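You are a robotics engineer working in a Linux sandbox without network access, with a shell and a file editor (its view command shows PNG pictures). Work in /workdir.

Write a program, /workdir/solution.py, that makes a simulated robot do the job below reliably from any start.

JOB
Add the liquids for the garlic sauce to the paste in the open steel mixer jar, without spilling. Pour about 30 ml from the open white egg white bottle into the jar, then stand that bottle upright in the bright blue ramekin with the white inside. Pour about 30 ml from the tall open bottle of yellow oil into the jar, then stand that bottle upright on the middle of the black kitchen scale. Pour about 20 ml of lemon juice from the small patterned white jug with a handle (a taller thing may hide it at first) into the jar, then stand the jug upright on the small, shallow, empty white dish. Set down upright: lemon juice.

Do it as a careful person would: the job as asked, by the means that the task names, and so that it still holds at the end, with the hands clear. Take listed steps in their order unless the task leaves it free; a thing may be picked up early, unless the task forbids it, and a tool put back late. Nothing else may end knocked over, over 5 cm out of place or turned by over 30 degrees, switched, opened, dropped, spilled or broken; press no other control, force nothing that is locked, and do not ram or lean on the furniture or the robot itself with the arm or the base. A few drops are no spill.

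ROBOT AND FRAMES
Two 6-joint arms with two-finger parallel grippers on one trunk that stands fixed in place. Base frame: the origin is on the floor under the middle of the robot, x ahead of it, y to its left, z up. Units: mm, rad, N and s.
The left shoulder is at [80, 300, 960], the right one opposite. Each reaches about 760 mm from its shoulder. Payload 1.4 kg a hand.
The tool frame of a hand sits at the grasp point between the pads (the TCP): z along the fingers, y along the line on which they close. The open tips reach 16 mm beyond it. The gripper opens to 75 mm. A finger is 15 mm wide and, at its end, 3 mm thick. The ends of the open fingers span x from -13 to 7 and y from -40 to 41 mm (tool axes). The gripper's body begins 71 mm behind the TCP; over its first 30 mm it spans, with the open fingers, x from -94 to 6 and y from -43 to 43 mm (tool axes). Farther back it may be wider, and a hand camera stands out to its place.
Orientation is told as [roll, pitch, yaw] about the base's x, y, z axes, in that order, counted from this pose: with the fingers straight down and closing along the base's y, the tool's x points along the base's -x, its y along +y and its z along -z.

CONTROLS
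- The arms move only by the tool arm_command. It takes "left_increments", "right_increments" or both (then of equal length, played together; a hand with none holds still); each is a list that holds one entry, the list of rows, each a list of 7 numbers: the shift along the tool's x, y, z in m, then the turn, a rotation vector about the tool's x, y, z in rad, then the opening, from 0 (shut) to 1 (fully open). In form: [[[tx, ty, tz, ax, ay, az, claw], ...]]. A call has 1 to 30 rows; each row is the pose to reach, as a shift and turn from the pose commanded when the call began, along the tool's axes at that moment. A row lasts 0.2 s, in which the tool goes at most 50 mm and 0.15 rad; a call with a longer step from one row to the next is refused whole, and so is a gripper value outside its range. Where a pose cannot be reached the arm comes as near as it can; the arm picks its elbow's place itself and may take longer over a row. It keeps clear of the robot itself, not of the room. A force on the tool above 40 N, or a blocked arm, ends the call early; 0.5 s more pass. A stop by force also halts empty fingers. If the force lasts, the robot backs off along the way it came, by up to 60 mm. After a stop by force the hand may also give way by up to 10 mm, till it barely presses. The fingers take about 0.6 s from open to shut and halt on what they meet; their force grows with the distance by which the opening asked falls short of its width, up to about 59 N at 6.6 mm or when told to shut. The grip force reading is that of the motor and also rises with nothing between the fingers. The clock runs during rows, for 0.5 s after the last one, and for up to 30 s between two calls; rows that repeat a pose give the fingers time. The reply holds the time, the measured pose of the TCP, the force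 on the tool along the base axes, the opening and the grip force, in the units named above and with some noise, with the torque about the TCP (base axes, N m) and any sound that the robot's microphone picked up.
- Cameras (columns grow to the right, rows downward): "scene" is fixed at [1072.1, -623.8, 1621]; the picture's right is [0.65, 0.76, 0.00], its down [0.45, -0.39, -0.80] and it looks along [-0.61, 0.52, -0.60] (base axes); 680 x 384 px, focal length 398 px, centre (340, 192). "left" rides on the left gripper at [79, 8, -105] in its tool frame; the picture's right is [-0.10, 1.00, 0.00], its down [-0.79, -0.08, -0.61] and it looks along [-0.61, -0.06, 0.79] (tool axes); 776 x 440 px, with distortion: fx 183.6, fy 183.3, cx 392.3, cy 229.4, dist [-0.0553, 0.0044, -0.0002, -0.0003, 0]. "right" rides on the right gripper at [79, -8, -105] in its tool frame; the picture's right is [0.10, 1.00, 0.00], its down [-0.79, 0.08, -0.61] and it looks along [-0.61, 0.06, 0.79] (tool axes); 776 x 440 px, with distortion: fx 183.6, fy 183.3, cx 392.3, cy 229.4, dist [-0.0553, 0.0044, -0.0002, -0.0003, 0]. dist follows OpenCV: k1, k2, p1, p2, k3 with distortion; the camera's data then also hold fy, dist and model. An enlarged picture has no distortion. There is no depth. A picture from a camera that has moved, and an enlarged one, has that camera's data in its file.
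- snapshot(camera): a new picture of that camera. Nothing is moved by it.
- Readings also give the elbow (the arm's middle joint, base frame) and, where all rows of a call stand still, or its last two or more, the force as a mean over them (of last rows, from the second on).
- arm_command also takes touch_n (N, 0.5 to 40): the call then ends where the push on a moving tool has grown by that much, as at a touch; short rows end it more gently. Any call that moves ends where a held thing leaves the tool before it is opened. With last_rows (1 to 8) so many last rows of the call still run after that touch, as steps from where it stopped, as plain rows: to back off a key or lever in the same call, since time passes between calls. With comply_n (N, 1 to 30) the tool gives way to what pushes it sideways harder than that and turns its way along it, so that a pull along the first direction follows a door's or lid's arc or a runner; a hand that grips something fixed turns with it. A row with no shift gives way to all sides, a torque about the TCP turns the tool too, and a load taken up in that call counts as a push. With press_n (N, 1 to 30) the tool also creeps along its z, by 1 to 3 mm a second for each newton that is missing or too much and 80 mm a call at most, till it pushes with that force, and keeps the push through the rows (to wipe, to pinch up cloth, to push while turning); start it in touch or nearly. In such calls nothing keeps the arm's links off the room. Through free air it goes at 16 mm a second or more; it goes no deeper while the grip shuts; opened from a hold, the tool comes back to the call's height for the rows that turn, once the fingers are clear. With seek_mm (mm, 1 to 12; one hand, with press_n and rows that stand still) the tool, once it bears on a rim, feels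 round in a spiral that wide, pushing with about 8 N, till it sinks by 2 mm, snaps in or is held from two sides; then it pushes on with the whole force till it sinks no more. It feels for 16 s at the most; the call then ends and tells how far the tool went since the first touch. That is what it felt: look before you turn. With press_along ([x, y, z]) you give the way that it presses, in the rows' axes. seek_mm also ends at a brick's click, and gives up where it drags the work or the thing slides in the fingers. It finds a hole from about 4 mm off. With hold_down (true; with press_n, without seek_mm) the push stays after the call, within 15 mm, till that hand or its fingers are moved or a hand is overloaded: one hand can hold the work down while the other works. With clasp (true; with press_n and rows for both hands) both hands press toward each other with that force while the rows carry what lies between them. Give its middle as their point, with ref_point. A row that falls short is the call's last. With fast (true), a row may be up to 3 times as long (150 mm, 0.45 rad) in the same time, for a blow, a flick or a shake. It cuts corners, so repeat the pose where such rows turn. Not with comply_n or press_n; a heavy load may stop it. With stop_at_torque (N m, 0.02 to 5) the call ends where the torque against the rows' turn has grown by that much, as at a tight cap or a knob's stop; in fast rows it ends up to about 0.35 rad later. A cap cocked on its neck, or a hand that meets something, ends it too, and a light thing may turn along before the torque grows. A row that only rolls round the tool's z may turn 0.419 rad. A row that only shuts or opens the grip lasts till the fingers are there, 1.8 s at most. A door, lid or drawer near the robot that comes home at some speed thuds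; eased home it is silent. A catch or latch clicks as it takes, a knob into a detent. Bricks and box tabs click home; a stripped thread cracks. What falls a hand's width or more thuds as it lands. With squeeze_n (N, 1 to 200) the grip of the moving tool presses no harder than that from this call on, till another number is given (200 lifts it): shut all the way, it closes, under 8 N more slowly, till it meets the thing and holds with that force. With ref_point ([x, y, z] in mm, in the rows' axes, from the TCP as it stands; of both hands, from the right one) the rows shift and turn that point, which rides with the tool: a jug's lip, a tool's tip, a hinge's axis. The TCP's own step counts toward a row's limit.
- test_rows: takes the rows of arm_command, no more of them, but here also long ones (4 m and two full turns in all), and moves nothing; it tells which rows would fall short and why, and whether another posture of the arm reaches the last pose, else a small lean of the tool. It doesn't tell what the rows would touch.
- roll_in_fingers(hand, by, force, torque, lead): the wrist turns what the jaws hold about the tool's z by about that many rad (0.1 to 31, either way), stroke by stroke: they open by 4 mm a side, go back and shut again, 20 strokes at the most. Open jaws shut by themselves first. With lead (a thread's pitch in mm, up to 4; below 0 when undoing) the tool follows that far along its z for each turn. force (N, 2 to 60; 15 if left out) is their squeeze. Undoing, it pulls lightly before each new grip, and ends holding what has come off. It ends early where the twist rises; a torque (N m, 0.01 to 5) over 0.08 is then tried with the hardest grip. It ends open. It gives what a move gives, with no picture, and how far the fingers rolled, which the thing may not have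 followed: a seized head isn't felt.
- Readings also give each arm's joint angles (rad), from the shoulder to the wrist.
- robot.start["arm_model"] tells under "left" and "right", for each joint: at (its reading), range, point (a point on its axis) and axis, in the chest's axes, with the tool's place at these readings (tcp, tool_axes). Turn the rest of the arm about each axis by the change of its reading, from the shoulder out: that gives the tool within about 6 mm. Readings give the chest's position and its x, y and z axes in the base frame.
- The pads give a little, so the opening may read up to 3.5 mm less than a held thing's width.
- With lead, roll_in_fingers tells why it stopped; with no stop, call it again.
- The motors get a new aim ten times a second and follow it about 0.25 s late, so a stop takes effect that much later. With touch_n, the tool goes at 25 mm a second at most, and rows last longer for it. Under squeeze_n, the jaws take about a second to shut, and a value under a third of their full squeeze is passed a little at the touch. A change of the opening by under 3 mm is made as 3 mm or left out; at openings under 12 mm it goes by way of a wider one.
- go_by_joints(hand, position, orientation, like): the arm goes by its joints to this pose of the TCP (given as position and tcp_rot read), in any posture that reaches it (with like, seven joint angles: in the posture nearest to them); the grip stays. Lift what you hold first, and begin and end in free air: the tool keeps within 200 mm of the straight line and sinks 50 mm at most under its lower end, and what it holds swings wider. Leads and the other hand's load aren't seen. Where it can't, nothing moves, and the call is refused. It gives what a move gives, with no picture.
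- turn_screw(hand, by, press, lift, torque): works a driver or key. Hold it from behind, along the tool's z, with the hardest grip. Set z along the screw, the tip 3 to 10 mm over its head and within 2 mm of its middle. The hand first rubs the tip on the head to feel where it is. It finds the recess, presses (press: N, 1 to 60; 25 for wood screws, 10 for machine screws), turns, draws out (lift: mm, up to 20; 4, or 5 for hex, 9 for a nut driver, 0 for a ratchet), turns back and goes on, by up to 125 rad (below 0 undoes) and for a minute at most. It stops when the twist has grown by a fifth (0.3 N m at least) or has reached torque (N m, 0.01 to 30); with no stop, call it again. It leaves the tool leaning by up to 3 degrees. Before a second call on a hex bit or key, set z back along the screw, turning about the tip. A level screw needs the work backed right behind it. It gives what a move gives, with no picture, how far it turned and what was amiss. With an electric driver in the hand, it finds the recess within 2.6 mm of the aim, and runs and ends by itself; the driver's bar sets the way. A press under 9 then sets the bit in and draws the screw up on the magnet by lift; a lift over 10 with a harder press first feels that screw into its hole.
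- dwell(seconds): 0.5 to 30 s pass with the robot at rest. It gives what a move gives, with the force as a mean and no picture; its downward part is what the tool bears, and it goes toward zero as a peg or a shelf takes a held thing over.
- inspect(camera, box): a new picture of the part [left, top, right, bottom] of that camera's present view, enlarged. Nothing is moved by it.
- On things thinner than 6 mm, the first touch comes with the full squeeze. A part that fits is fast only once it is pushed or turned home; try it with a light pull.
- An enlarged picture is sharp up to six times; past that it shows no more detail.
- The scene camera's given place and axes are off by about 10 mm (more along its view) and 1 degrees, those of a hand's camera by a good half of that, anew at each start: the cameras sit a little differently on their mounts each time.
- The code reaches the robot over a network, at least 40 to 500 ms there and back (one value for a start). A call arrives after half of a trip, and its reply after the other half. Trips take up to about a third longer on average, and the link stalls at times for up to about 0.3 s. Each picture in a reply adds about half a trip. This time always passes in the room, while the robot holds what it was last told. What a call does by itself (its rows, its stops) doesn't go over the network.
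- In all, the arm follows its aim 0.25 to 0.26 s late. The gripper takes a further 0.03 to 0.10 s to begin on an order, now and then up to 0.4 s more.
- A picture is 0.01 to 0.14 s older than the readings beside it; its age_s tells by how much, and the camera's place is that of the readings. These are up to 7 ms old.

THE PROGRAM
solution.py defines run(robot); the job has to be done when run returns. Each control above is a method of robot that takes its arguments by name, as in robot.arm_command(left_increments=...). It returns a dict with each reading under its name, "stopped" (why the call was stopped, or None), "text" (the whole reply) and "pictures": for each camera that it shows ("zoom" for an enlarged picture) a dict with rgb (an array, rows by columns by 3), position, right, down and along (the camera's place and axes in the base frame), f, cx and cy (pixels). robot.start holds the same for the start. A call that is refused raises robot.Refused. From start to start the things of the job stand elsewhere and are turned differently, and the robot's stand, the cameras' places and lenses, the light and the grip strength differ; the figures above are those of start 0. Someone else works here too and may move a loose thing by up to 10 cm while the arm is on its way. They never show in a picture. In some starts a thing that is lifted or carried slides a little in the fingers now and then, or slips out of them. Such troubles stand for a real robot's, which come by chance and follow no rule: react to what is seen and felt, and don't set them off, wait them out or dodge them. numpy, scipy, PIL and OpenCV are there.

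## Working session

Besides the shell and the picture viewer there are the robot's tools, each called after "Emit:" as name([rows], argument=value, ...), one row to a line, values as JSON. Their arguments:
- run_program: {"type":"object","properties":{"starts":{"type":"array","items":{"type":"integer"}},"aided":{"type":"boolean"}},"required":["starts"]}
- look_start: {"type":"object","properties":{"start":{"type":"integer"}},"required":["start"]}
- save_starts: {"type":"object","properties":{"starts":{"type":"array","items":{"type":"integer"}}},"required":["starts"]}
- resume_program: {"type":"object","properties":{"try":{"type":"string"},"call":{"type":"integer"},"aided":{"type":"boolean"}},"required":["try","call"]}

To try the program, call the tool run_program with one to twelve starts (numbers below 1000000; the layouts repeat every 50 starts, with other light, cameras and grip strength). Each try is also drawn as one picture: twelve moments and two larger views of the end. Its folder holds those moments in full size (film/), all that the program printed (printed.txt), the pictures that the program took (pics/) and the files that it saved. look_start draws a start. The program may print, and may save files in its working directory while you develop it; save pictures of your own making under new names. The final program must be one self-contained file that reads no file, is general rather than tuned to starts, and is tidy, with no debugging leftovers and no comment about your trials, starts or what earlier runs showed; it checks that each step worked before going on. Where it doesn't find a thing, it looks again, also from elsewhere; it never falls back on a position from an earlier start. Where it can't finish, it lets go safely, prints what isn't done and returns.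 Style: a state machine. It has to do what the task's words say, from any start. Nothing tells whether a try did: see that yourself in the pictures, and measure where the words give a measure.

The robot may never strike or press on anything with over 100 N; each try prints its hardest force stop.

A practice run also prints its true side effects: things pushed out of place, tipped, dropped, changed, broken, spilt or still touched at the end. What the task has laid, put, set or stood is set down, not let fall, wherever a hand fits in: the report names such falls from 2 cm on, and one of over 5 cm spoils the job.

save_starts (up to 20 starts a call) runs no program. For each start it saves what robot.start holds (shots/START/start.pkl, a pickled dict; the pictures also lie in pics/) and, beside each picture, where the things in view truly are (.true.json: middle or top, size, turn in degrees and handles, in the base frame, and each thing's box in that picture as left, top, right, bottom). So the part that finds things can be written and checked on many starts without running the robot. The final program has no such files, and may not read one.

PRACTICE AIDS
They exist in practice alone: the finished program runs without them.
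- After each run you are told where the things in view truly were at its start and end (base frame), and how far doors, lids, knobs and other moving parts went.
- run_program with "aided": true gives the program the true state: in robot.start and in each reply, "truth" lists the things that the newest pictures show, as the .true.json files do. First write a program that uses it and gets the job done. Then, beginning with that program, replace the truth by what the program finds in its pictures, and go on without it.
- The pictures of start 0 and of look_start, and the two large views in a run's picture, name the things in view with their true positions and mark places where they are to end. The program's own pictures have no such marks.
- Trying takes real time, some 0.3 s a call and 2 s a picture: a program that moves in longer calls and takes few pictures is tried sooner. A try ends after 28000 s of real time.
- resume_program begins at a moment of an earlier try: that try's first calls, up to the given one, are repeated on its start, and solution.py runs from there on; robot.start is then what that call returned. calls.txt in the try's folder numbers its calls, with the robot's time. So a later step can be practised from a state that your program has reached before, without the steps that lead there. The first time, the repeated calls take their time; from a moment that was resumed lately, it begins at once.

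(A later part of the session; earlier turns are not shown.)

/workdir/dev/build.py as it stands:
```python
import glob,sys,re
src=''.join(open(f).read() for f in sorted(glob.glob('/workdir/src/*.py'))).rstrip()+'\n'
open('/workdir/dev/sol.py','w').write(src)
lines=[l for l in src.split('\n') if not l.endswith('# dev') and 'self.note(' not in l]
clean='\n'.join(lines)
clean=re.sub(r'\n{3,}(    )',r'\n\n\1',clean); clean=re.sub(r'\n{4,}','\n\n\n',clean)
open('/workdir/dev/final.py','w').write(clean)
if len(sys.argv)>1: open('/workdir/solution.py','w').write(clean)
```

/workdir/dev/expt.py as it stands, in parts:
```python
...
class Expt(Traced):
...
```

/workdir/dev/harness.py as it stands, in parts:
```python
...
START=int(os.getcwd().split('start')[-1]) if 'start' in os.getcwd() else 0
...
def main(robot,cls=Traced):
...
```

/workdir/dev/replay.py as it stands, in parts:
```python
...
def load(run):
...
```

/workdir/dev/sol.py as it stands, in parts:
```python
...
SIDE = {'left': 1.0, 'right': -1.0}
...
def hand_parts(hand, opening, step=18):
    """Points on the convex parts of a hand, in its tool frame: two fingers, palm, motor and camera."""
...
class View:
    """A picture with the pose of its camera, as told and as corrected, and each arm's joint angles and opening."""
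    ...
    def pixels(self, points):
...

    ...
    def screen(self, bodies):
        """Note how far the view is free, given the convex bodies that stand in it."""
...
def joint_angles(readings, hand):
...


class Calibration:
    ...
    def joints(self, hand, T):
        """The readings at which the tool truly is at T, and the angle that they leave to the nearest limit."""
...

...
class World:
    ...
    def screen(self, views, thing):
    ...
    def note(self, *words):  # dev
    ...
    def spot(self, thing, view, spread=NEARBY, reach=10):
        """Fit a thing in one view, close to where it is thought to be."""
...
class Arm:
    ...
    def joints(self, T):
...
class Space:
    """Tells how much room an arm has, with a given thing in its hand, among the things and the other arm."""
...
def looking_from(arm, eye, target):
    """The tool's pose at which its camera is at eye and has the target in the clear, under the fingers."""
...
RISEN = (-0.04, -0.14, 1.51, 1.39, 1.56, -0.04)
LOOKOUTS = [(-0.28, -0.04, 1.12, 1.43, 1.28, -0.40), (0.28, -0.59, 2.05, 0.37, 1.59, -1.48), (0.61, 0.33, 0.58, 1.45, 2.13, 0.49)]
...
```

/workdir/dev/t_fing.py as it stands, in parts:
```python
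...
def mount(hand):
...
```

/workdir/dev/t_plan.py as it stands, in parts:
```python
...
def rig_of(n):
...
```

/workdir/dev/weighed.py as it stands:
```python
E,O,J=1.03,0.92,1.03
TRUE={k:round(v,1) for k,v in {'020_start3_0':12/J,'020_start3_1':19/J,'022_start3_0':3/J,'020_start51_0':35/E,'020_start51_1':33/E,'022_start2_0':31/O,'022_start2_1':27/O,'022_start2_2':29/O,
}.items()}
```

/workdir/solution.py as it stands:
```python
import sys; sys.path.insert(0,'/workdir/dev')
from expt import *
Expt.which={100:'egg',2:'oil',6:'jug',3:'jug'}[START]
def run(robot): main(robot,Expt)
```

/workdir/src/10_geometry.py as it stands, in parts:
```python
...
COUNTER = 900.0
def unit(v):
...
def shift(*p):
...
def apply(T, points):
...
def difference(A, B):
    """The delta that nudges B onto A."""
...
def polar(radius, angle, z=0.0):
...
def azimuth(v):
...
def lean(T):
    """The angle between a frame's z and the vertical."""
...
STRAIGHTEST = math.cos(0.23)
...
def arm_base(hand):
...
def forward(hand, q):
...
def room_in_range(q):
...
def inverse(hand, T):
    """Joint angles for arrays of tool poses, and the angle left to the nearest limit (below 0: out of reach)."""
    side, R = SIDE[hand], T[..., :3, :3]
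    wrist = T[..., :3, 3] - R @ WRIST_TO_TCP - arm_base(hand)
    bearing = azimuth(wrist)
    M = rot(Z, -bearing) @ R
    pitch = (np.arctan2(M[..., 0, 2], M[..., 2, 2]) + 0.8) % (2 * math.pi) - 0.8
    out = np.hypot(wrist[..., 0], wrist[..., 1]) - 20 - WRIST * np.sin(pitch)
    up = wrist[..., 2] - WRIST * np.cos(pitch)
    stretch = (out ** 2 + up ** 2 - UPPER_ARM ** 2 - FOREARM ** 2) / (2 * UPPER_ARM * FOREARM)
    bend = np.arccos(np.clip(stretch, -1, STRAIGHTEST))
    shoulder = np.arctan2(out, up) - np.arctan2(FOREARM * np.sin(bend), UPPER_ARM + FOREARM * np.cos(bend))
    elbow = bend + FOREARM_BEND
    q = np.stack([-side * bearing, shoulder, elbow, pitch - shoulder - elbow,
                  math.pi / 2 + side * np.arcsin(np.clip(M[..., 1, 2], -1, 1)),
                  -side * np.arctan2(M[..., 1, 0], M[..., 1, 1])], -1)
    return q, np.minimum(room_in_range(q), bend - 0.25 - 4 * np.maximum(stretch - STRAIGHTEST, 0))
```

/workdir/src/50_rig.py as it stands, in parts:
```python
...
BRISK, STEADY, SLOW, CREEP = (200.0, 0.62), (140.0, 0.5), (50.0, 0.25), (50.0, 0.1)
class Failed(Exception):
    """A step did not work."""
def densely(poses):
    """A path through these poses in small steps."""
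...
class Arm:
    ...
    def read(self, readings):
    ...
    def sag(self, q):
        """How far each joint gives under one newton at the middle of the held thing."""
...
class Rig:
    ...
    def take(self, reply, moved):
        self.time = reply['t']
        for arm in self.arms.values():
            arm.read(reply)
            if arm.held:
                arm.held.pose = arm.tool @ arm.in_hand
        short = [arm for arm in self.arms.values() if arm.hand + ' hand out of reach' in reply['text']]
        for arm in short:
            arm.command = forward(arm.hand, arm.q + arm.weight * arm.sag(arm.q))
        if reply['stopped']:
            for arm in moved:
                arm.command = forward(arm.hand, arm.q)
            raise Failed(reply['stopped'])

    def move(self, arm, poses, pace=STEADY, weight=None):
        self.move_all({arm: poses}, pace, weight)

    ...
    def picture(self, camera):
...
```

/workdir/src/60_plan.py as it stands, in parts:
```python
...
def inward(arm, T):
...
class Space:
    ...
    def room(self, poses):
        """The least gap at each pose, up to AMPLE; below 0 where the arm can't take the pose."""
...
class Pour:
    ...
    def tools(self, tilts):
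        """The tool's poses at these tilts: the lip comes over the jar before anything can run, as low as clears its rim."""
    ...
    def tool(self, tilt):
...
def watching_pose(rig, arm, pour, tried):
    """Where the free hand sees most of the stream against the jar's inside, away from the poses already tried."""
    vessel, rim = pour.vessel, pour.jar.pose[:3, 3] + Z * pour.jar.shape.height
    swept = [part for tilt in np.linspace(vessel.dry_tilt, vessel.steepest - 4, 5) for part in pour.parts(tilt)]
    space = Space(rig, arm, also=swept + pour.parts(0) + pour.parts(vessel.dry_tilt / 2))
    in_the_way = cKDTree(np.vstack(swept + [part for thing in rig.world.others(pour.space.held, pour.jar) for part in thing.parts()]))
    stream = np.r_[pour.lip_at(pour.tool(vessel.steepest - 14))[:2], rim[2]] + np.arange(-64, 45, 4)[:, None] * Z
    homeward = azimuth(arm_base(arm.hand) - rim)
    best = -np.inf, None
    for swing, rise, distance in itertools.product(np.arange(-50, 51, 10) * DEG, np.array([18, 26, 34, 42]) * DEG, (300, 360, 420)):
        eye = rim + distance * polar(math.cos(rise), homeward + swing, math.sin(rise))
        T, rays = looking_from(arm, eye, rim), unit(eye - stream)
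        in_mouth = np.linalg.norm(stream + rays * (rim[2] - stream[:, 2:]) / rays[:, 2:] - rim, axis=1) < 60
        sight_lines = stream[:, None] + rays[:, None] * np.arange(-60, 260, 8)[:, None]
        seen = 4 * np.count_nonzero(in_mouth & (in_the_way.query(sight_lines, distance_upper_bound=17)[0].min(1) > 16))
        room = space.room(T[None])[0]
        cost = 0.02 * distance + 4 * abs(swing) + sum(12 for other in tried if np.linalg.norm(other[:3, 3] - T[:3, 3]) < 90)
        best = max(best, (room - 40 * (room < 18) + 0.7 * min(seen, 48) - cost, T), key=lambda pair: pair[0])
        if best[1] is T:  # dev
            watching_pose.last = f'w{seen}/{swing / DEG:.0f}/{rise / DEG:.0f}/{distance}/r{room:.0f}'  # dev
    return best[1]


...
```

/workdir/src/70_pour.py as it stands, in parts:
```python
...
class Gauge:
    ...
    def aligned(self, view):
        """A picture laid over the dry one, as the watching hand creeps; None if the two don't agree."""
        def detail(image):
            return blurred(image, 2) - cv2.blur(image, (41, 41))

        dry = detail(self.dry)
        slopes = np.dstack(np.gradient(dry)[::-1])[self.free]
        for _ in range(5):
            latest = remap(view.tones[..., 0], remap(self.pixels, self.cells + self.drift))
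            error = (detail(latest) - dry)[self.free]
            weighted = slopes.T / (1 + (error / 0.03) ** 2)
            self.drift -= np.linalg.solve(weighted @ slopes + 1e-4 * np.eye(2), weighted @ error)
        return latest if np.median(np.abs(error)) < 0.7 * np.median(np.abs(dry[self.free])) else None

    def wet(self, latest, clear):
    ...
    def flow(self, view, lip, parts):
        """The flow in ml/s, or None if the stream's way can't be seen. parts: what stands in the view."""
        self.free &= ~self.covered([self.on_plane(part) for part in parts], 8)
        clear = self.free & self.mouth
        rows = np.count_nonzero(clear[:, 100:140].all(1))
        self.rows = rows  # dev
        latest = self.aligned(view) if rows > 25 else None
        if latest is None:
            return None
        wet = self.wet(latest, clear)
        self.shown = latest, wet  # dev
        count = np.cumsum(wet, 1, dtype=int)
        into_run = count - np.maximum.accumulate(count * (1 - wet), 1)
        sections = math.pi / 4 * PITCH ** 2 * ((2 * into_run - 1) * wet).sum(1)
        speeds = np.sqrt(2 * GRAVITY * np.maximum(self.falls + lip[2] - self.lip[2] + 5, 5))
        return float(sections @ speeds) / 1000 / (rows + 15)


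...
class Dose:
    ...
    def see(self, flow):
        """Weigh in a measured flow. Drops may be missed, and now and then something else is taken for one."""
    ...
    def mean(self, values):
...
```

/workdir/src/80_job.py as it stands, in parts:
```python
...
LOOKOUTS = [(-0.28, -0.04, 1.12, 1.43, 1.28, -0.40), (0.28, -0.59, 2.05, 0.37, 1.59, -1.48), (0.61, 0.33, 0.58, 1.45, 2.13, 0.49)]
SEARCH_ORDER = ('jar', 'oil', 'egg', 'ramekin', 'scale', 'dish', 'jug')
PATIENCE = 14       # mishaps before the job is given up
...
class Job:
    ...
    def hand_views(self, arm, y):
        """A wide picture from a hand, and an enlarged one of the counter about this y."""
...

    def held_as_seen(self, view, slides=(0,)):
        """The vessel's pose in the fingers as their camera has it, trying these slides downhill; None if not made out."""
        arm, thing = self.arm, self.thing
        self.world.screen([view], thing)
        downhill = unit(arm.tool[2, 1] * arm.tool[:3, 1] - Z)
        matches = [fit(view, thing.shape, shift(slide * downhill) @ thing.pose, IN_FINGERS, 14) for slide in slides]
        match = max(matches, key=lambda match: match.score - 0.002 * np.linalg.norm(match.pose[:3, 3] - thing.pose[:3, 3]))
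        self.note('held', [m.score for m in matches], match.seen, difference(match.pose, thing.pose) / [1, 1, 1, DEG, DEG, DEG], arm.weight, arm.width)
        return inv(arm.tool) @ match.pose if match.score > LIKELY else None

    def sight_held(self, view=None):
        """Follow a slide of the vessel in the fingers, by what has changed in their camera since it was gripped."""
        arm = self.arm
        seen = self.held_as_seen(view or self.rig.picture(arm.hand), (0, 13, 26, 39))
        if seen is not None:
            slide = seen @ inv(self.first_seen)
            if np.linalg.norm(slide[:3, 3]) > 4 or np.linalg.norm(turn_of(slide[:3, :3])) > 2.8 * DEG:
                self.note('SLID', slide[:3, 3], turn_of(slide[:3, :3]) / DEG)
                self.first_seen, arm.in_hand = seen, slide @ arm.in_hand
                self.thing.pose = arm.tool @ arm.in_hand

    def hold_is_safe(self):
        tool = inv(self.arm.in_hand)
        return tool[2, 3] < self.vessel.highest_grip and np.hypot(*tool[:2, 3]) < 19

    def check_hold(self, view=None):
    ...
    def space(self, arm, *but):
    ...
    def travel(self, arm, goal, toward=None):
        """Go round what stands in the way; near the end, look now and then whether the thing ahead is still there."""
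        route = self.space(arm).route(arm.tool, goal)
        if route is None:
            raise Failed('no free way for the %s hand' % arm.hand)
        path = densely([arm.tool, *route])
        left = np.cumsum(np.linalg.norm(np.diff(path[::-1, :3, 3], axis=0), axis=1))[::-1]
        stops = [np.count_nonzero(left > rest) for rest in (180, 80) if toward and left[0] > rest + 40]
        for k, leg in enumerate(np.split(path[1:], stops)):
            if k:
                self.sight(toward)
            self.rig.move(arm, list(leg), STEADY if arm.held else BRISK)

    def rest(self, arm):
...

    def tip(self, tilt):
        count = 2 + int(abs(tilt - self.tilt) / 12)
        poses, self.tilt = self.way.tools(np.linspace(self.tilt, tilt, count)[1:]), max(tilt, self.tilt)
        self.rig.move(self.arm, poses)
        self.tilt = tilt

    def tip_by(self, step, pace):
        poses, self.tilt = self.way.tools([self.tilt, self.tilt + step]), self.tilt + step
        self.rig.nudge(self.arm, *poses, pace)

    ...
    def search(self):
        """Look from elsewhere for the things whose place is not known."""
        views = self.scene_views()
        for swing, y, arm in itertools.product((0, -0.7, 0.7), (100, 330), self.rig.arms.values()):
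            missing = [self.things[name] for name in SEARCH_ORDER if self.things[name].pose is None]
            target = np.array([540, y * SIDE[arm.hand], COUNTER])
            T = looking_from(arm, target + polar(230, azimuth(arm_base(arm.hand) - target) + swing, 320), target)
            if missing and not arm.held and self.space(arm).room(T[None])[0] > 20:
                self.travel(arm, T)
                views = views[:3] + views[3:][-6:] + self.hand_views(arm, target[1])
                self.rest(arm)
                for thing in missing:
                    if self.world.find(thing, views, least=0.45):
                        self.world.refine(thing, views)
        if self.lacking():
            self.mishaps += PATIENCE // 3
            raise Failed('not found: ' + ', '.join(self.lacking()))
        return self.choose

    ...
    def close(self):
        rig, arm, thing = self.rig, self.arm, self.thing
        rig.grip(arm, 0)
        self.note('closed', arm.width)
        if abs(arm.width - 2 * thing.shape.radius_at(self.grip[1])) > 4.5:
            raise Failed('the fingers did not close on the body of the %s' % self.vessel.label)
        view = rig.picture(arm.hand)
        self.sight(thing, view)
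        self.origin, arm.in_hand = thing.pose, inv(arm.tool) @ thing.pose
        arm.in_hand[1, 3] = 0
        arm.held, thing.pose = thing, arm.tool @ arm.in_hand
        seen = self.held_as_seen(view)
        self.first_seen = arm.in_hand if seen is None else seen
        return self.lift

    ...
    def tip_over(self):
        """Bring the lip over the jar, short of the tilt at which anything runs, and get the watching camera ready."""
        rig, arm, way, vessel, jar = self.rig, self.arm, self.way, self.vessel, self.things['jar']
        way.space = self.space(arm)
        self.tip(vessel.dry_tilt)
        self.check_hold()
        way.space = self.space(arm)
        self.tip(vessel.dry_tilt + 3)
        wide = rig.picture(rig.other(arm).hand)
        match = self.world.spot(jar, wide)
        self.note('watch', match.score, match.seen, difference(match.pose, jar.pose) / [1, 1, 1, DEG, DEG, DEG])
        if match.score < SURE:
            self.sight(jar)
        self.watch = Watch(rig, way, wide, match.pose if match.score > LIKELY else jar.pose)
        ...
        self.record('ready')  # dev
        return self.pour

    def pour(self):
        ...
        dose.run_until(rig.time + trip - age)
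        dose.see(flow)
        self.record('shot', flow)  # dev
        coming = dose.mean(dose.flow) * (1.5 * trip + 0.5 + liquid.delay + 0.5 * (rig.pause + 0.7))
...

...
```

```bash
cd /workdir; python3 - <<'E'
p='src/80_job.py'; s=open(p).read()
old=s[s.index("    def held_as_seen("):s.index("    def hold_is_safe(")]
new='''    def sight_held(self, view=None):
        """Follow a slide of the vessel in the fingers, by what has changed in their camera since it was gripped."""
        arm, thing, view = self.arm, self.thing, view or self.rig.picture(self.arm.hand)
        self.world.screen([view], thing)
        expected, downhill = arm.tool @ self.first_seen, unit(arm.tool[2, 1] * arm.tool[:3, 1] - Z)
        still = fit(view, thing.shape, expected, 0.1 * IN_FINGERS, 4)
        slid = max((fit(view, thing.shape, shift(slide * downhill) @ expected, IN_FINGERS, 14) for slide in (0, 13, 26, 39)),
                   key=lambda match: match.score * match.seen)
        self.note('held', still.score, slid.score, slid.seen, difference(slid.pose, expected) / [1, 1, 1, DEG, DEG, DEG], arm.weight, arm.width)
        if slid.seen > 0.5 and slid.score > max(0.45, still.score + 0.12):
            thing.pose = slid.pose @ inv(expected) @ thing.pose
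            self.first_seen, arm.in_hand = inv(arm.tool) @ slid.pose, inv(arm.tool) @ thing.pose
            self.note('SLID', inv(arm.in_hand)[:3, 3])

'''
s=s.replace(old,new)
s=s.replace("""        seen = self.held_as_seen(view)
        self.first_seen = arm.in_hand if seen is None else seen
""","""        match = self.world.spot(thing, view, IN_FINGERS, 14)
        self.note('first', match.score, match.seen, difference(match.pose, thing.pose) / [1, 1, 1, DEG, DEG, DEG])
        self.first_seen = inv(arm.tool) @ match.pose if match.score > LIKELY else arm.in_hand
""")
old=s[s.index("        route = self.space(arm).route(arm.tool, goal)"):s.index("        path = densely([arm.tool, *route])")]
new='''        space = self.space(arm)
        if space.room(arm.tool[None])[0] < 4:
            steps = [shift(up * Z + draw * inward(arm, arm.tool)) @ arm.tool for up, draw in ((30, 0), (20, 25), (0, 35))]
            self.rig.move(arm, [max(steps, key=lambda T: space.room(T[None])[0])], SLOW)
        route = space.route(arm.tool, goal)
        if route is None:
            raise Failed('no free way for the %s hand' % arm.hand)
'''
s=s.replace(old,new)
old=s[s.index("    def tip(self, tilt):"):s.index("    def tip_by(")]
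new='''    def tip(self, tilt):
        start, self.tilt = min(self.tilt, lean(self.thing.pose) / DEG), max(tilt, self.tilt)
        self.rig.move(self.arm, self.way.tools(np.linspace(start, tilt, 2 + int(abs(tilt - start) / 12))[1:]))
        self.tilt = tilt

'''
s=s.replace(old,new)
s=s.replace("""        dose.see(flow)
""","""        if flow is not None:
            dose.see(flow)
        elif dose.mean(dose.poured) < 4:
            raise Failed('the stream would be hidden')
""")
open(p,'w').write(s)

p='src/70_pour.py'; s=open(p).read()
s=s.replace("""as the watching hand creeps; None if the two don't agree.\"\"\"""","""as the watching hand creeps.\"\"\"""")
s=s.replace("""        return latest if np.median(np.abs(error)) < 0.7 * np.median(np.abs(dry[self.free])) else None
""","""        if np.median(np.abs(error)) > 0.7 * np.median(np.abs(dry[self.free])):
            raise Failed('the jar no longer looks as it did')
        return latest
""")
s=s.replace("""        latest = self.aligned(view) if rows > 25 else None
        if latest is None:
            return None
        wet = self.wet(latest, clear)
        self.shown = latest, wet  # dev
""","""        if rows < 25:
            return None
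        wet = self.wet(self.aligned(view), clear)
        self.shown = None, wet  # dev
""")
open(p,'w').write(s)

p='src/50_rig.py'; s=open(p).read()
old=s[s.index("        short = [arm for arm"):s.index("    def move(self")]
new='''        short = any(arm.hand + ' hand out of reach' in reply['text'] for arm in moved)
        if reply['stopped'] or short:
            for arm in moved:
                arm.command, arm.bias = forward(arm.hand, arm.q + arm.weight * arm.sag(arm.q)), np.zeros(6)
            raise Failed(reply['stopped'] or 'a pose was out of reach')

'''
s=s.replace(old,new)
open(p,'w').write(s)

p='src/60_plan.py'; s=open(p).read()
s=s.replace("distance_upper_bound=17)[0].min(1) > 16)","distance_upper_bound=20)[0].min(1) > 19)")
open(p,'w').write(s)
E
grep -l "out of reach" runs/0[12]*/calls.txt runs/0[12]*/notes.txt 2>/dev/null; grep -h REACH runs/01[5-9]*/*.txt runs/02*/notes.txt | cut -c1-150 | head -20; grep -n -i -B1 -A12 'reach' runs/022_start100/calls.txt | head -40
```

```text
runs/017_start0/notes.txt
runs/017_start13/notes.txt
runs/017_start22/notes.txt
runs/017_start9/notes.txt
runs/022_start100/notes.txt
runs/022_start6/notes.txt
157    REACH right hand out of reach, approached as f row 7 (row 7: the arm is stretched; short by 15.0 mm and 0.087 rad)
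421    REACH right hand out of reach, approached as f row 2 (row 2: the arm can't take that pose from this posture; short by 5.0 mm and 0.017 ra
```

```bash
cd /workdir/dev; python3 build.py; python3 - <<'E'
from replay import *
d=load('../runs/022_start6'); L=d['log']
for n in range(418,428):
    e=L[n]
    if e['name']!='arm_command': print(n,e['name']); continue
    k=[k for k in e['kw'] if k.endswith('increments')]
    print(n,k,len(e['kw'][k[0]][0]),np.round(joint_angles(e['r'],'right'),3),e['r']['right_position'],[ (b) for a,b in e['r'].items() if 'reach' in a])
E
sed -n '/^383 STATE release/,$p' ../runs/022_start6/notes.txt | cut -c1-150 | head -50; grep -h -i 'out of reach' ../runs/017_start*/notes.txt | cut -c1-200 | head
```

```text
418 inspect
419 inspect
420 ['right_increments'] 4 [ 0.1  -1.13  2.11  0.97  1.81  0.06] [217.5, -321.5, 1129.3] []
421 ['right_increments'] 25 [ 0.57 -1.12  2.04  1.14  2.21  0.3 ] [201.9, -314.4, 1135.0] ["row 2 (row 2: the arm can't take that pose from this posture; short by 5.0 mm and 0.017 rad)"]
422 inspect
423 inspect
424 inspect
425 snapshot
426 snapshot
427 ['right_increments'] 7 [-0.29 -0.04  1.12  1.44  1.29 -0.41] [357.9, -359.1, 1174.4] []
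383 STATE release 350.60
386 sight jug 0.41 0.91 [-6.  -7.7  6.2 -5.2  3.5 -0. ]
389 stays jug -0.49 [0.09 0.13 0.25] [0.86 0.51 0.83]
389 find jug -0.21 [0.22 0.13 0.19]
release: the jug is not where it was
389 STATE recover 353.80
396 stays jar 0.97 [0.59 0.64 0.58 0.45] [1.00 0.77 1.00 0.47]
396 stays scale 0.91 [0.80 0.48 0.80] [0.62 0.77 0.83]
396 STATE choose 357.90
396 STATE search 357.90
search: not found: jug
399 STATE recover 357.90
406 stays jar 0.98 [0.59 0.64 0.58 0.43] [1.00 0.77 1.00 0.57]
406 stays scale 0.85 [0.81 0.48 0.65] [0.62 0.77 1.00]
406 STATE choose 362.20
406 STATE search 362.20
search: not found: jug
409 STATE recover 362.20
416 stays jar 0.99 [0.59 0.64 0.59 0.43] [1.00 0.77 1.00 0.65]
416 stays scale 0.86 [0.81 0.47 0.66] [0.62 0.77 1.00]
416 STATE choose 366.60
416 STATE search 366.60
search: not found: jug
419 STATE recover 366.60
421    REACH right hand out of reach, approached as f row 2 (row 2: the arm can't take that pose from this posture; short by 5.0 mm and 0.017 ra
426 stays jar 1.02 [0.59 0.64 0.58 0.47] [1.00 0.77 1.00 0.72]
426 stays scale 0.83 [0.81 0.46 0.64] [0.62 0.77 1.00]
426 STATE choose 371.20
426 STATE withdraw 371.20
Not done: place the lemon juice jug
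20     left hand out of reach, approached as far as the arm can row 6 (row 6: joint 4 at its end (1 is at the shoulder); short by 23.0 mm and 0.035 rad)
20     right hand out of reach, approached as far as the arm can row 6 (row 6: joint 4 at its end (1 is at the shoulder); short by 19.0 mm and 0.035 rad)
15     left hand out of reach, approached as far as the arm can row 17 (row 17: joint 4 at its end (1 is at the shoulder); short by 3.0 mm and 0.035 rad)
15     right hand out of reach, approached as far as the arm can row 17 (row 17: joint 4 at its end (1 is at the shoulder); short by 3.0 mm and 0.035 rad)
15     left hand out of reach, approached as far as the arm can row 16 (row 16: joint 4 at its end (1 is at the shoulder); short by 6.0 mm and 0.087 rad)
20     right hand out of reach, approached as far as the arm can row 6 (row 6: joint 4 at its end (1 is at the shoulder); short by 37.0 mm and 0.07 rad)
37     left hand out of reach, approached as far as the arm can row 6 (row 6: the arm can't take that pose from this posture; short by 9.0 mm and 0.035 rad)
105     right hand out of reach, approached as far as the arm can row 1 (row 1: the arm can't take that pose from this posture; short by 0.0 mm and 0.052 rad)
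15     left hand out of reach, approached as far as the arm can row 17 (row 17: joint 4 at its end (1 is at the shoulder); short by 3.0 mm and 0.035 rad)
20     right hand out of reach, approached as far as the arm can row 6 (row 6: joint 4 at its end (1 is at the shoulder); short by 25.0 mm and 0.052 rad)
```

```bash
cd /workdir; python3 - <<'E'
p='src/10_geometry.py'; s=open(p).read()
s=s.replace("""    return q, np.minimum(room_in_range(q), bend - 0.25 - 4 * np.maximum(stretch - STRAIGHTEST, 0))
""","""    off_singular = np.minimum(bend - 0.25 - 4 * np.maximum(stretch - STRAIGHTEST, 0), np.hypot(wrist[..., 0], wrist[..., 1]) / 300 - 0.25)
    return q, np.minimum(room_in_range(q), off_singular)
""")
open(p,'w').write(s)
E
python3 dev/build.py; cd dev; python3 - <<'E'
from t_plan import *
for n in (0,6,13):
    g=rig_of(n); arm=g.arms['right']; sp=Space(g,arm)
    print(n,[round(float(arm.joints(forward('right',np.array(q)))[1]),2) for q in LOOKOUTS+[RISEN]])
    for back,up in (230,320),(150,330),(100,380),(60,340),(180,280),(140,260):
        out=[]
        for swing,y in itertools.product((0,-0.7,0.7),(100,330)):
            target=np.array([540,-y,COUNTER]); T=looking_from(arm,target+polar(back,azimuth(arm_base('right')-target)+swing,up),target)
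            out.append(f"{sp.room(T[None])[0]:.0f}{'r' if sp.route(arm.tool,T) is not None else '-'}")
        print('  ',back,up,out)
E
```

```text
0 [0.11, 0.35, 0.09, 0.15]
   230 320 ['-67-', '-13-', '-230-', '-153-', '-201-', '-126-']
   150 330 ['-315r', '-222-', '-393r', '-294-', '-363r', '-267-']
   100 380 ['-628r', '-517r', '-649r', '-536r', '-620r', '-509r']
   60 340 ['-661r', '-538r', '-644r', '-522r', '-615r', '-495r']
   180 280 ['-79r', '-4-', '-197-', '-109-', '-168-', '-82-']
   140 260 ['-149r', '-56r', '-227r', '-129-', '-198r', '-102-']
6 [0.11, 0.35, 0.09, 0.15]
   230 320 ['-68-', '-14-', '-232-', '-155-', '-200-', '-126-']
   150 330 ['-316r', '-223-', '-395r', '-296-', '-363r', '-267-']
   100 380 ['-630r', '-519r', '-652r', '-539r', '-620r', '-509r']
   60 340 ['-663r', '-539r', '-647r', '-524r', '-615r', '-495r']
   180 280 ['-80r', '-4-', '-199-', '-111-', '-168-', '-82-']
   140 260 ['-150r', '-58r', '-230r', '-131-', '-198r', '-102-']
13 [0.11, 0.35, 0.09, 0.15]
   230 320 ['-67-', '-14-', '-231-', '-154-', '-200-', '-125-']
   150 330 ['-315r', '-222-', '-394r', '-296-', '-363r', '-266-']
   100 380 ['-629r', '-518r', '-651r', '-538r', '-619r', '-509r']
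   60 340 ['-662r', '-538r', '-646r', '-523r', '-614r', '-494r']
   180 280 ['-79r', '-4-', '-198-', '-110-', '-167-', '-81-']
   140 260 ['-149r', '-57r', '-229r', '-130-', '-197r', '-101-']
```

```bash
cd /workdir/dev; python3 - <<'E'
from t_plan import *
g=rig_of(0); arm=g.arms['right']; cal=g.world.calibration
def info(q):
    T=forward('right',np.array(q)); C=T@cal.mount['right']; low=apply(T,np.vstack(hand_parts('right',75)))[:,2].min()
    return T,C,low
for q in LOOKOUTS:
    T,C,low=info(q); print(q,'eye',C[:3,3],'along',C[:3,2],'tool z',T[:3,2],'low',round(low))
s=g.robot.start
res=[]
rng=np.random.default_rng(0)
pts=WORKTOP[::6,::6].reshape(-1,3); pts=pts[(pts[:,0]>380)&(pts[:,0]<760)&(pts[:,1]<60)&(pts[:,1]>-420)]+[0,0,30]
for want in ([560,-470,1200],[480,-60,1200],[600,-250,1200],[700,-420,1200]):
    best=(-1e9,)
    for it in range(6000):
        if it<3000: q=np.array([rng.uniform(-.8,1),rng.uniform(-.5,1.2),rng.uniform(.5,2.2),rng.uniform(-.5,1.4),rng.uniform(.6,2.5),rng.uniform(-1.9,1.9)])
        else: q=best[1]+rng.normal(0,.05,6)
        T,C,low=info(q)
        if inverse('right',T)[1]<0.1 or low<1140: continue
        v=View(dict(s['pictures']['right'],rgb=np.zeros((440,776,3),np.uint8)[:1,:1]),'right',{}) if it==0 or 'v' not in dir() else v
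        v.pose=C; v.size=np.array([776,440]); uv=v.pixels(pts); ins=((uv>10)&(uv<[766,430])).all(1)
        loc=apply(inv(T),pts)-cal.mount['right'][:3,3]; ins&=~((loc[:,0]/np.maximum(loc[:,2],1)<-0.5)&(np.abs(loc[:,1])<0.45*np.linalg.norm(loc,axis=1)))
        sc=100*ins.mean()-0.25*np.linalg.norm(C[:3,3]-want)-3*np.abs(q-LOOKOUTS[0]).sum()
        if sc>best[0]: best=(sc,q,ins.mean())
    T,C,low=info(best[1]); print(want,np.round(best[1],2).tolist(),'share',round(best[2],2),'eye',C[:3,3],'along',C[:3,2],'low',round(low),'route',Space(g,arm).route(arm.tool,T) is not None)
E
```

```text
(-0.28, -0.04, 1.12, 1.43, 1.28, -0.4) eye [ 238.31 -387.79 1206.89] along [ 0.94  0.26 -0.22] tool z [ 0.62  0.12 -0.77] low 1158
(0.28, -0.59, 2.05, 0.37, 1.59, -1.48) eye [ 322.79 -354.17 1228.47] along [ 0.58  0.79 -0.21] tool z [ 0.93  0.25 -0.26] low 1155
(0.61, 0.33, 0.58, 1.45, 2.13, 0.49) eye [ 291.68 -124.69 1219.48] along [ 1.   -0.06  0.01] tool z [ 0.79 -0.09 -0.6 ] low 1201
[560, -470, 1200] [-0.17, 0.39, 1.11, 0.46, 1.13, -1.42] share 0.89 eye [ 562.45 -471.34 1203.68] along [ 0.57  0.81 -0.14] low 1142 route True
[480, -60, 1200] [0.28, 0.18, 1.45, 0.23, 1.62, 1.56] share 0.73 eye [ 456.49  -59.27 1215.73] along [ 0.9  -0.41 -0.16] low 1151 route True
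[600, -250, 1200] [0.28, 0.53, 0.8, 0.74, 1.88, -1.36] share 0.78 eye [ 530.9  -306.9  1243.69] along [ 0.73  0.56 -0.39] low 1148 route True
[700, -420, 1200] [-0.24, 0.65, 0.9, 0.28, 0.34, -1.76] share 0.82 eye [ 678.8  -430.97 1208.93] along [-0.09  0.99 -0.09] low 1141 route True
```

```bash
cd /workdir; python3 - <<'E'
p='src/80_job.py'; s=open(p).read()
old=s[s.index("        for swing, y, arm in itertools.product((0, -0.7, 0.7)"):s.index("                self.rest(arm)\n                for thing in missing")]
new='''        for posture, arm in itertools.product(OUTPOSTS + LOOKOUTS, self.rig.arms.values()):
            missing = [self.things[name] for name in SEARCH_ORDER if self.things[name].pose is None]
            T = self.world.calibration.tool(arm.hand, posture)
            if missing and not arm.held and self.space(arm).room(T[None])[0] > 15:
                self.travel(arm, T)
                views = views[:3] + views[3:][-6:] + self.hand_views(arm, 180 * SIDE[arm.hand])
'''
s=s.replace(old,new)
s=s.replace("SEARCH_ORDER = (","OUTPOSTS = [(-0.17, 0.36, 1.11, 0.46, 1.13, -1.42), (0.28, 0.16, 1.45, 0.23, 1.62, 1.56), (-0.24, 0.62, 0.9, 0.28, 0.34, -1.76)]\nSEARCH_ORDER = (")
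open(p,'w').write(s)
E
cat > solution.py <<'E'
import sys; sys.path.insert(0,'/workdir/dev')
from expt import *
Expt.which={101:'egg',53:'jug',11:'jug'}.get(START)
def run(robot): main(robot,Expt if Expt.which else Traced)
E
python3 dev/build.py
```

```text
(no output)
```

Emit:
run_program(starts=[101,53,11,5], aided=true)

```text
start 101: the program ran to its end; ended at 448 s after 469 calls; force stops 0; side effects: none; picture: runs/023_start101/film.png
truly, at the start (base frame, mm): egg white bottle middle [414.0, 143.0, 969.0], turned -56.0 degrees; steel mixer jar middle [504.0, -20.0, 986.0], turned -180.0 degrees; ramekin middle [529.0, 198.0, 923.0], turned -90.0 degrees; oil bottle middle [493.0, -206.0, 1009.0], turned 77.0 degrees; kitchen scale pan top [448.0, -350.0, 918.0], turned -90.0 degrees; lemon juice jug middle [596.0, -213.0, 940.0], turned -84.0 degrees; dip dish middle [348.0, -175.0, 913.0], turned -69.0 degrees; egg white bottle cap middle [400.0, 350.0, 908.0], turned -90.0 degrees; kitchen scale tare button middle [344.0, -405.0, 919.0], slid to -0.0 (shut 0.0, open 2.0); kitchen scale middle [430.0, -350.0, 909.0], turned -90.0 degrees; lid clip middle [486.0, 534.0, 918.0], turned to 0.0 degrees (shut 0.0, open 95.0); lid clip middle [360.0, 591.0, 918.0], turned to 0.0 degrees (shut 0.0, open 95.0); small feed cap middle [440.0, 600.0, 1004.0], turned -90.0 degrees; domed lid middle [440.0, 600.0, 950.0], turned -90.0 degrees; salt pot middle [600.0, -515.0, 920.0], turned -90.0 degrees; overload reset button middle [645.0, 89.0, 1032.0], slid to -0.0 (shut 0.0, open 3.0)
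truly, at the end (base frame, mm): egg white bottle middle [467.0, -310.0, 987.0], turned -106.0 degrees; steel mixer jar middle [504.0, -20.0, 986.0], turned -180.0 degrees; ramekin middle [529.0, 198.0, 923.0], turned -90.0 degrees; oil bottle middle [493.0, -206.0, 1009.0], turned 77.0 degrees; kitchen scale pan top [448.0, -350.0, 918.0], turned -90.0 degrees; lemon juice jug middle [596.0, -213.0, 940.0], turned -84.0 degrees; dip dish middle [348.0, -175.0, 913.0], turned -69.0 degrees; kitchen scale middle [430.0, -350.0, 909.0], turned -90.0 degrees; kitchen scale tare button middle [344.0, -405.0, 919.0], slid to -0.0 (shut 0.0, open 2.0); egg white bottle cap middle [400.0, 350.0, 908.0], turned -90.0 degrees; salt pot middle [600.0, -515.0, 920.0], turned -90.0 degrees; small feed cap middle [440.0, 600.0, 1004.0], turned -90.0 degrees; lid clip middle [486.0, 534.0, 918.0], turned to 0.0 degrees (shut 0.0, open 95.0); yellow egg separator middle [620.0, -662.0, 944.0], turned -115.0 degrees; domed lid middle [440.0, 600.0, 950.0], turned -90.0 degrees; clean floral bowl middle [630.0, -640.0, 928.0], turned -90.0 degrees
truly, parts that move: kitchen scale tare button slides from 0 (shut) to 2 (open) mm: -0 at the start, -0 to -0 on the way, -0 at the end; lid clip turns from 0 (shut) to 95 (open) degrees: 0 at the start, 0 to 0 on the way, 0 at the end; lid clip turns from 0 (shut) to 95 (open) degrees: 0 at the start, 0 to 0 on the way, 0 at the end; overload reset button slides from 0 (shut) to 3 (open) mm: -0 at the start, -0 to -0 on the way, -0 at the end; drive coupler turns from 0 (shut) to 360 (open) degrees: -0 at the start, -0 to -0 on the way, -0 at the end; lid clip turns from 0 (shut) to 95 (open) degrees: 0 at the start, 0 to 0 on the way, 0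 at the end; speed dial turns from 0 (shut) to 120 (open) degrees: 0 at the start, 0 to 0 on the way, 0 at the end; top drawer slides from 0 (shut) to 475 (open) mm: 0 at the start, 0 to 0 on the way, 0 at the end
sim 446.9 real 2972 MB 422 poured {'egg': 0, 'oil': 0, 'jug': 0} left [] [('est', [28.2, 28.6, 28.8])]

start 53: the program ran to its end; ended at 498 s after 563 calls; force stops 0; side effects: none; picture: runs/023_start53/film.png
truly, at the start (base frame, mm): egg white bottle middle [419.0, 245.0, 969.0], turned -5.0 degrees; steel mixer jar middle [527.0, 11.0, 986.0], turned -179.0 degrees; ramekin middle [574.0, 319.0, 923.0], turned -45.0 degrees; oil bottle middle [572.0, -130.0, 1009.0], turned 97.0 degrees; kitchen scale pan top [498.0, -350.0, 918.0], turned -90.0 degrees; lemon juice jug middle [639.0, -228.0, 940.0], turned -88.0 degrees; dip dish middle [420.0, -148.0, 913.0], turned 36.0 degrees; kitchen scale tare button middle [394.0, -405.0, 919.0], slid to -0.0 (shut 0.0, open 2.0); egg white bottle cap middle [450.0, 350.0, 908.0], turned -90.0 degrees; kitchen scale middle [480.0, -350.0, 909.0], turned -90.0 degrees; lid clip middle [410.0, 591.0, 918.0], turned to 0.0 degrees (shut 0.0, open 95.0); lid clip middle [536.0, 534.0, 918.0], turned to 0.0 degrees (shut 0.0, open 95.0); domed lid middle [490.0, 600.0, 950.0], turned -90.0 degrees; small feed cap middle [490.0, 600.0, 1004.0], turned -90.0 degrees; top drawer middle [589.0, -58.0, 779.0], slid to 0.0 (shut 0.0, open 475.0); salt pot middle [650.0, -515.0, 920.0], turned -90.0 degrees
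truly, at the end (base frame, mm): egg white bottle middle [419.0, 245.0, 969.0], turned -5.0 degrees; steel mixer jar middle [527.0, 11.0, 986.0], turned -179.0 degrees; ramekin middle [574.0, 319.0, 923.0], turned -45.0 degrees; oil bottle middle [422.0, -148.0, 1017.0], turned 77.0 degrees; kitchen scale pan top [498.0, -350.0, 918.0], turned -90.0 degrees; lemon juice jug middle [510.0, -360.0, 958.0], turned -42.0 degrees; dip dish middle [420.0, -148.0, 913.0], turned 36.0 degrees; kitchen scale tare button middle [394.0, -405.0, 919.0], slid to -0.0 (shut 0.0, open 2.0); kitchen scale middle [480.0, -350.0, 909.0], turned -90.0 degrees; egg white bottle cap middle [450.0, 350.0, 908.0], turned -90.0 degrees; small feed cap middle [490.0, 600.0, 1004.0], turned -90.0 degrees; lid clip middle [410.0, 591.0, 918.0], turned to 0.0 degrees (shut 0.0, open 95.0); lid clip middle [536.0, 534.0, 918.0], turned to 0.0 degrees (shut 0.0, open 95.0); domed lid middle [490.0, 600.0, 950.0], turned -90.0 degrees; salt pot middle [650.0, -515.0, 920.0], turned -90.0 degrees; speed dial middle [662.0, 103.0, 970.0], turned to 0.0 degrees (shut 0.0, open 120.0)
truly, parts that move: kitchen scale tare button slides from 0 (shut) to 2 (open) mm: -0 at the start, -0 to -0 on the way, -0 at the end; lid clip turns from 0 (shut) to 95 (open) degrees: 0 at the start, 0 to 0 on the way, 0 at the end; lid clip turns from 0 (shut) to 95 (open) degrees: 0 at the start, 0 to 0 on the way, 0 at the end; top drawer slides from 0 (shut) to 475 (open) mm: 0 at the start, 0 to 0 on the way, 0 at the end; speed dial turns from 0 (shut) to 120 (open) degrees: 0 at the start, 0 to 0 on the way, 0 at the end; drive coupler turns from 0 (shut) to 360 (open) degrees: -0 at the start, -0 to -0 on the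 way, -0 at the end; overload reset button slides from 0 (shut) to 3 (open) mm: -0 at the start, -0 to -0 on the way, -0 at the end; lid clip turns from 0 (shut) to 95 (open) degrees: 0 at the start, 0 to 0 on the way, 0 at the end
sim 497.3 real 3920 MB 437 poured {'egg': 0, 'oil': 0, 'jug': 0} left [] ['40 lift: the oil bottle has slid in the fingers', '429 pour: the jar no longer looks as it did', '432 tip_back: only about 0 ml have run from the lemon juice jug', ('est', [19.8, 19.4, 19.1])]

start 11: the program ran to its end; ended at 307 s after 299 calls; force stops 0; side effects: none; picture: runs/023_start11/film.png
truly, at the start (base frame, mm): egg white bottle middle [498.0, 159.0, 969.0], turned -141.0 degrees; steel mixer jar middle [654.0, -20.0, 986.0], turned -180.0 degrees; ramekin middle [653.0, 297.0, 923.0], turned -95.0 degrees; oil bottle middle [619.0, -175.0, 1009.0], turned -120.0 degrees; kitchen scale pan top [598.0, -350.0, 918.0], turned -90.0 degrees; lemon juice jug middle [716.0, -201.0, 940.0], turned 99.0 degrees; dip dish middle [510.0, -140.0, 913.0], turned -90.0 degrees; kitchen scale tare button middle [494.0, -405.0, 919.0], slid to -0.0 (shut 0.0, open 2.0); egg white bottle cap middle [550.0, 350.0, 908.0], turned -90.0 degrees; kitchen scale middle [580.0, -350.0, 909.0], turned -90.0 degrees; lid clip middle [510.0, 591.0, 918.0], turned to 0.0 degrees (shut 0.0, open 95.0); lid clip middle [636.0, 534.0, 918.0], turned to 0.0 degrees (shut 0.0, open 95.0); domed lid middle [590.0, 600.0, 950.0], turned -90.0 degrees; small feed cap middle [590.0, 600.0, 1004.0], turned -90.0 degrees; top drawer middle [689.0, -58.0, 779.0], slid to 0.0 (shut 0.0, open 475.0); salt pot middle [750.0, -515.0, 920.0], turned -90.0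 degrees
truly, at the end (base frame, mm): egg white bottle middle [498.0, 159.0, 969.0], turned -141.0 degrees; steel mixer jar middle [654.0, -20.0, 986.0], turned -180.0 degrees; ramekin middle [653.0, 297.0, 923.0], turned -95.0 degrees; oil bottle middle [515.0, -136.0, 1017.0], turned -118.0 degrees; kitchen scale pan top [598.0, -350.0, 918.0], turned -90.0 degrees; lemon juice jug middle [618.0, -337.0, 958.0], turned 35.0 degrees; dip dish middle [512.0, -139.0, 913.0], turned -90.0 degrees; kitchen scale tare button middle [494.0, -405.0, 919.0], slid to -0.0 (shut 0.0, open 2.0); egg white bottle cap middle [550.0, 350.0, 908.0], turned -90.0 degrees; kitchen scale middle [580.0, -350.0, 909.0], turned -90.0 degrees; small feed cap middle [590.0, 600.0, 1004.0], turned -90.0 degrees; lid clip middle [510.0, 591.0, 918.0], turned to 0.0 degrees (shut 0.0, open 95.0); domed lid middle [590.0, 600.0, 950.0], turned -90.0 degrees; lid clip middle [636.0, 534.0, 918.0], turned to 0.0 degrees (shut 0.0, open 95.0)
truly, parts that move: kitchen scale tare button slides from 0 (shut) to 2 (open) mm: -0 at the start, -0 to -0 on the way, -0 at the end; lid clip turns from 0 (shut) to 95 (open) degrees: 0 at the start, 0 to 0 on the way, 0 at the end; lid clip turns from 0 (shut) to 95 (open) degrees: 0 at the start, 0 to 0 on the way, 0 at the end; top drawer slides from 0 (shut) to 475 (open) mm: 0 at the start, 0 to 0 on the way, 0 at the end; speed dial turns from 0 (shut) to 120 (open) degrees: 0 at the start, 0 to 0 on the way, 0 at the end; overload reset button slides from 0 (shut) to 3 (open) mm: -0 at the start, -0 to -0 on the way, -0 at the end; lid clip turns from 0 (shut) to 95 (open) degrees: 0 at the start, 0 to 0 on the way, 0 at the end; second drawer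 slides from 0 (shut) to 475 (open) mm: 0 at the start, 0 to 0 on the way, 0 at the end
sim 306.5 real 1402 MB 385 poured {'egg': 0, 'oil': 0, 'jug': 0} left ['jug'] ['85 lift: stopped in row 9 (right hand): the held thing left the tool; the comma', '136 release: a pose was out of reach', '216 carry_to_jar: no free way for the right hand', '222 carry_to_jar: no free way for the right hand', '228 carry_to_jar: no free way for the right hand', '234 carry_to_jar: no free way for the right hand', '240 carry_to_jar: no free way for the right hand', '246 carry_to_jar: no free way for the right hand', '252 carry_to_jar: no free way for the right hand', '258 carry_to_jar: no free way for the right hand', '264 carry_to_jar: no free way for the right hand', '270 carry_to_jar: no free way for the right hand', '276 carry_to_jar: no free way for the right hand', '282 carry_to_jar: no free way for the right hand', '288 carry_to_jar: no free way for the right hand']

start 5: the program ran to its end; ended at 487 s after 419 calls; force stops 0; side effects: none; picture: runs/023_start5/film.png
truly, at the start (base frame, mm): egg white bottle middle [468.0, 152.0, 969.0], turned 167.0 degrees; steel mixer jar middle [541.0, 4.0, 986.0], turned 87.0 degrees; ramekin middle [579.0, 184.0, 923.0], turned 73.0 degrees; oil bottle middle [520.0, -158.0, 1009.0], turned 102.0 degrees; kitchen scale pan top [498.0, -350.0, 918.0], turned -90.0 degrees; lemon juice jug middle [646.0, -201.0, 940.0], turned -91.0 degrees; dip dish middle [390.0, -97.0, 913.0], turned -85.0 degrees; kitchen scale tare button middle [394.0, -405.0, 919.0], slid to -0.0 (shut 0.0, open 2.0); egg white bottle cap middle [450.0, 350.0, 908.0], turned -90.0 degrees; kitchen scale middle [480.0, -350.0,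 909.0], turned -90.0 degrees; lid clip middle [410.0, 591.0, 918.0], turned to 0.0 degrees (shut 0.0, open 95.0); lid clip middle [536.0, 534.0, 918.0], turned to 0.0 degrees (shut 0.0, open 95.0); domed lid middle [490.0, 600.0, 950.0], turned -90.0 degrees; small feed cap middle [490.0, 600.0, 1004.0], turned -90.0 degrees; top drawer middle [589.0, -58.0, 779.0], slid to 0.0 (shut 0.0, open 475.0); salt pot middle [650.0, -515.0, 920.0], turned -90.0 degrees
truly, at the end (base frame, mm): egg white bottle middle [582.0, 185.0, 977.0], turned 179.0 degrees; steel mixer jar middle [541.0, 4.0, 986.0], turned 87.0 degrees; ramekin middle [579.0, 184.0, 923.0], turned 73.0 degrees; oil bottle middle [501.0, -351.0, 1027.0], turned 78.0 degrees; kitchen scale pan top [498.0, -350.0, 918.0], turned -90.0 degrees; lemon juice jug middle [410.0, -94.0, 948.0], turned -12.0 degrees; dip dish middle [390.0, -97.0, 913.0], turned -85.0 degrees; kitchen scale tare button middle [394.0, -405.0, 919.0], slid to -0.0 (shut 0.0, open 2.0); egg white bottle cap middle [450.0, 350.0, 908.0], turned -90.0 degrees; kitchen scale middle [480.0, -350.0, 909.0], turned -90.0 degrees; small feed cap middle [490.0, 600.0, 1004.0], turned -90.0 degrees; lid clip middle [410.0, 591.0, 918.0], turned to 0.0 degrees (shut 0.0, open 95.0); lid clip middle [536.0, 534.0, 918.0], turned to 0.0 degrees (shut 0.0, open 95.0); domed lid middle [490.0, 600.0, 950.0], turned -90.0 degrees; salt pot middle [650.0, -515.0, 920.0], turned -90.0 degrees; speed dial middle [662.0, 103.0, 970.0], turned to 0.0 degrees (shut 0.0, open 120.0)
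truly, parts that move: kitchen scale tare button slides from 0 (shut) to 2 (open) mm: -0 at the start, -0 to -0 on the way, -0 at the end; lid clip turns from 0 (shut) to 95 (open) degrees: 0 at the start, 0 to 0 on the way, 0 at the end; lid clip turns from 0 (shut) to 95 (open) degrees: 0 at the start, 0 to 0 on the way, 0 at the end; top drawer slides from 0 (shut) to 475 (open) mm: 0 at the start, 0 to 0 on the way, 0 at the end; speed dial turns from 0 (shut) to 120 (open) degrees: 0 at the start, 0 to 0 on the way, 0 at the end; lid clip turns from 0 (shut) to 95 (open) degrees: 0 at the start, 0 to 0 on the way, 0 at the end; overload reset button slides from 0 (shut) to 3 (open) mm: -0 at the start, -0 to -0 on the way, -0 at the end; drive coupler turns from 0 (shut) to 360 (open) degrees: -0 at the start, -0 to -0 on the way, -0 at the end
sim 487.2 real 3113 MB 398 poured {'egg': 28, 'oil': 30, 'jug': 20} left [] ['270 lift: stopped in row 8 (right hand): the held thing left the tool; the comma', '300 lift: stopped in row 8 (right hand): the held thing left the tool; the comma']
```

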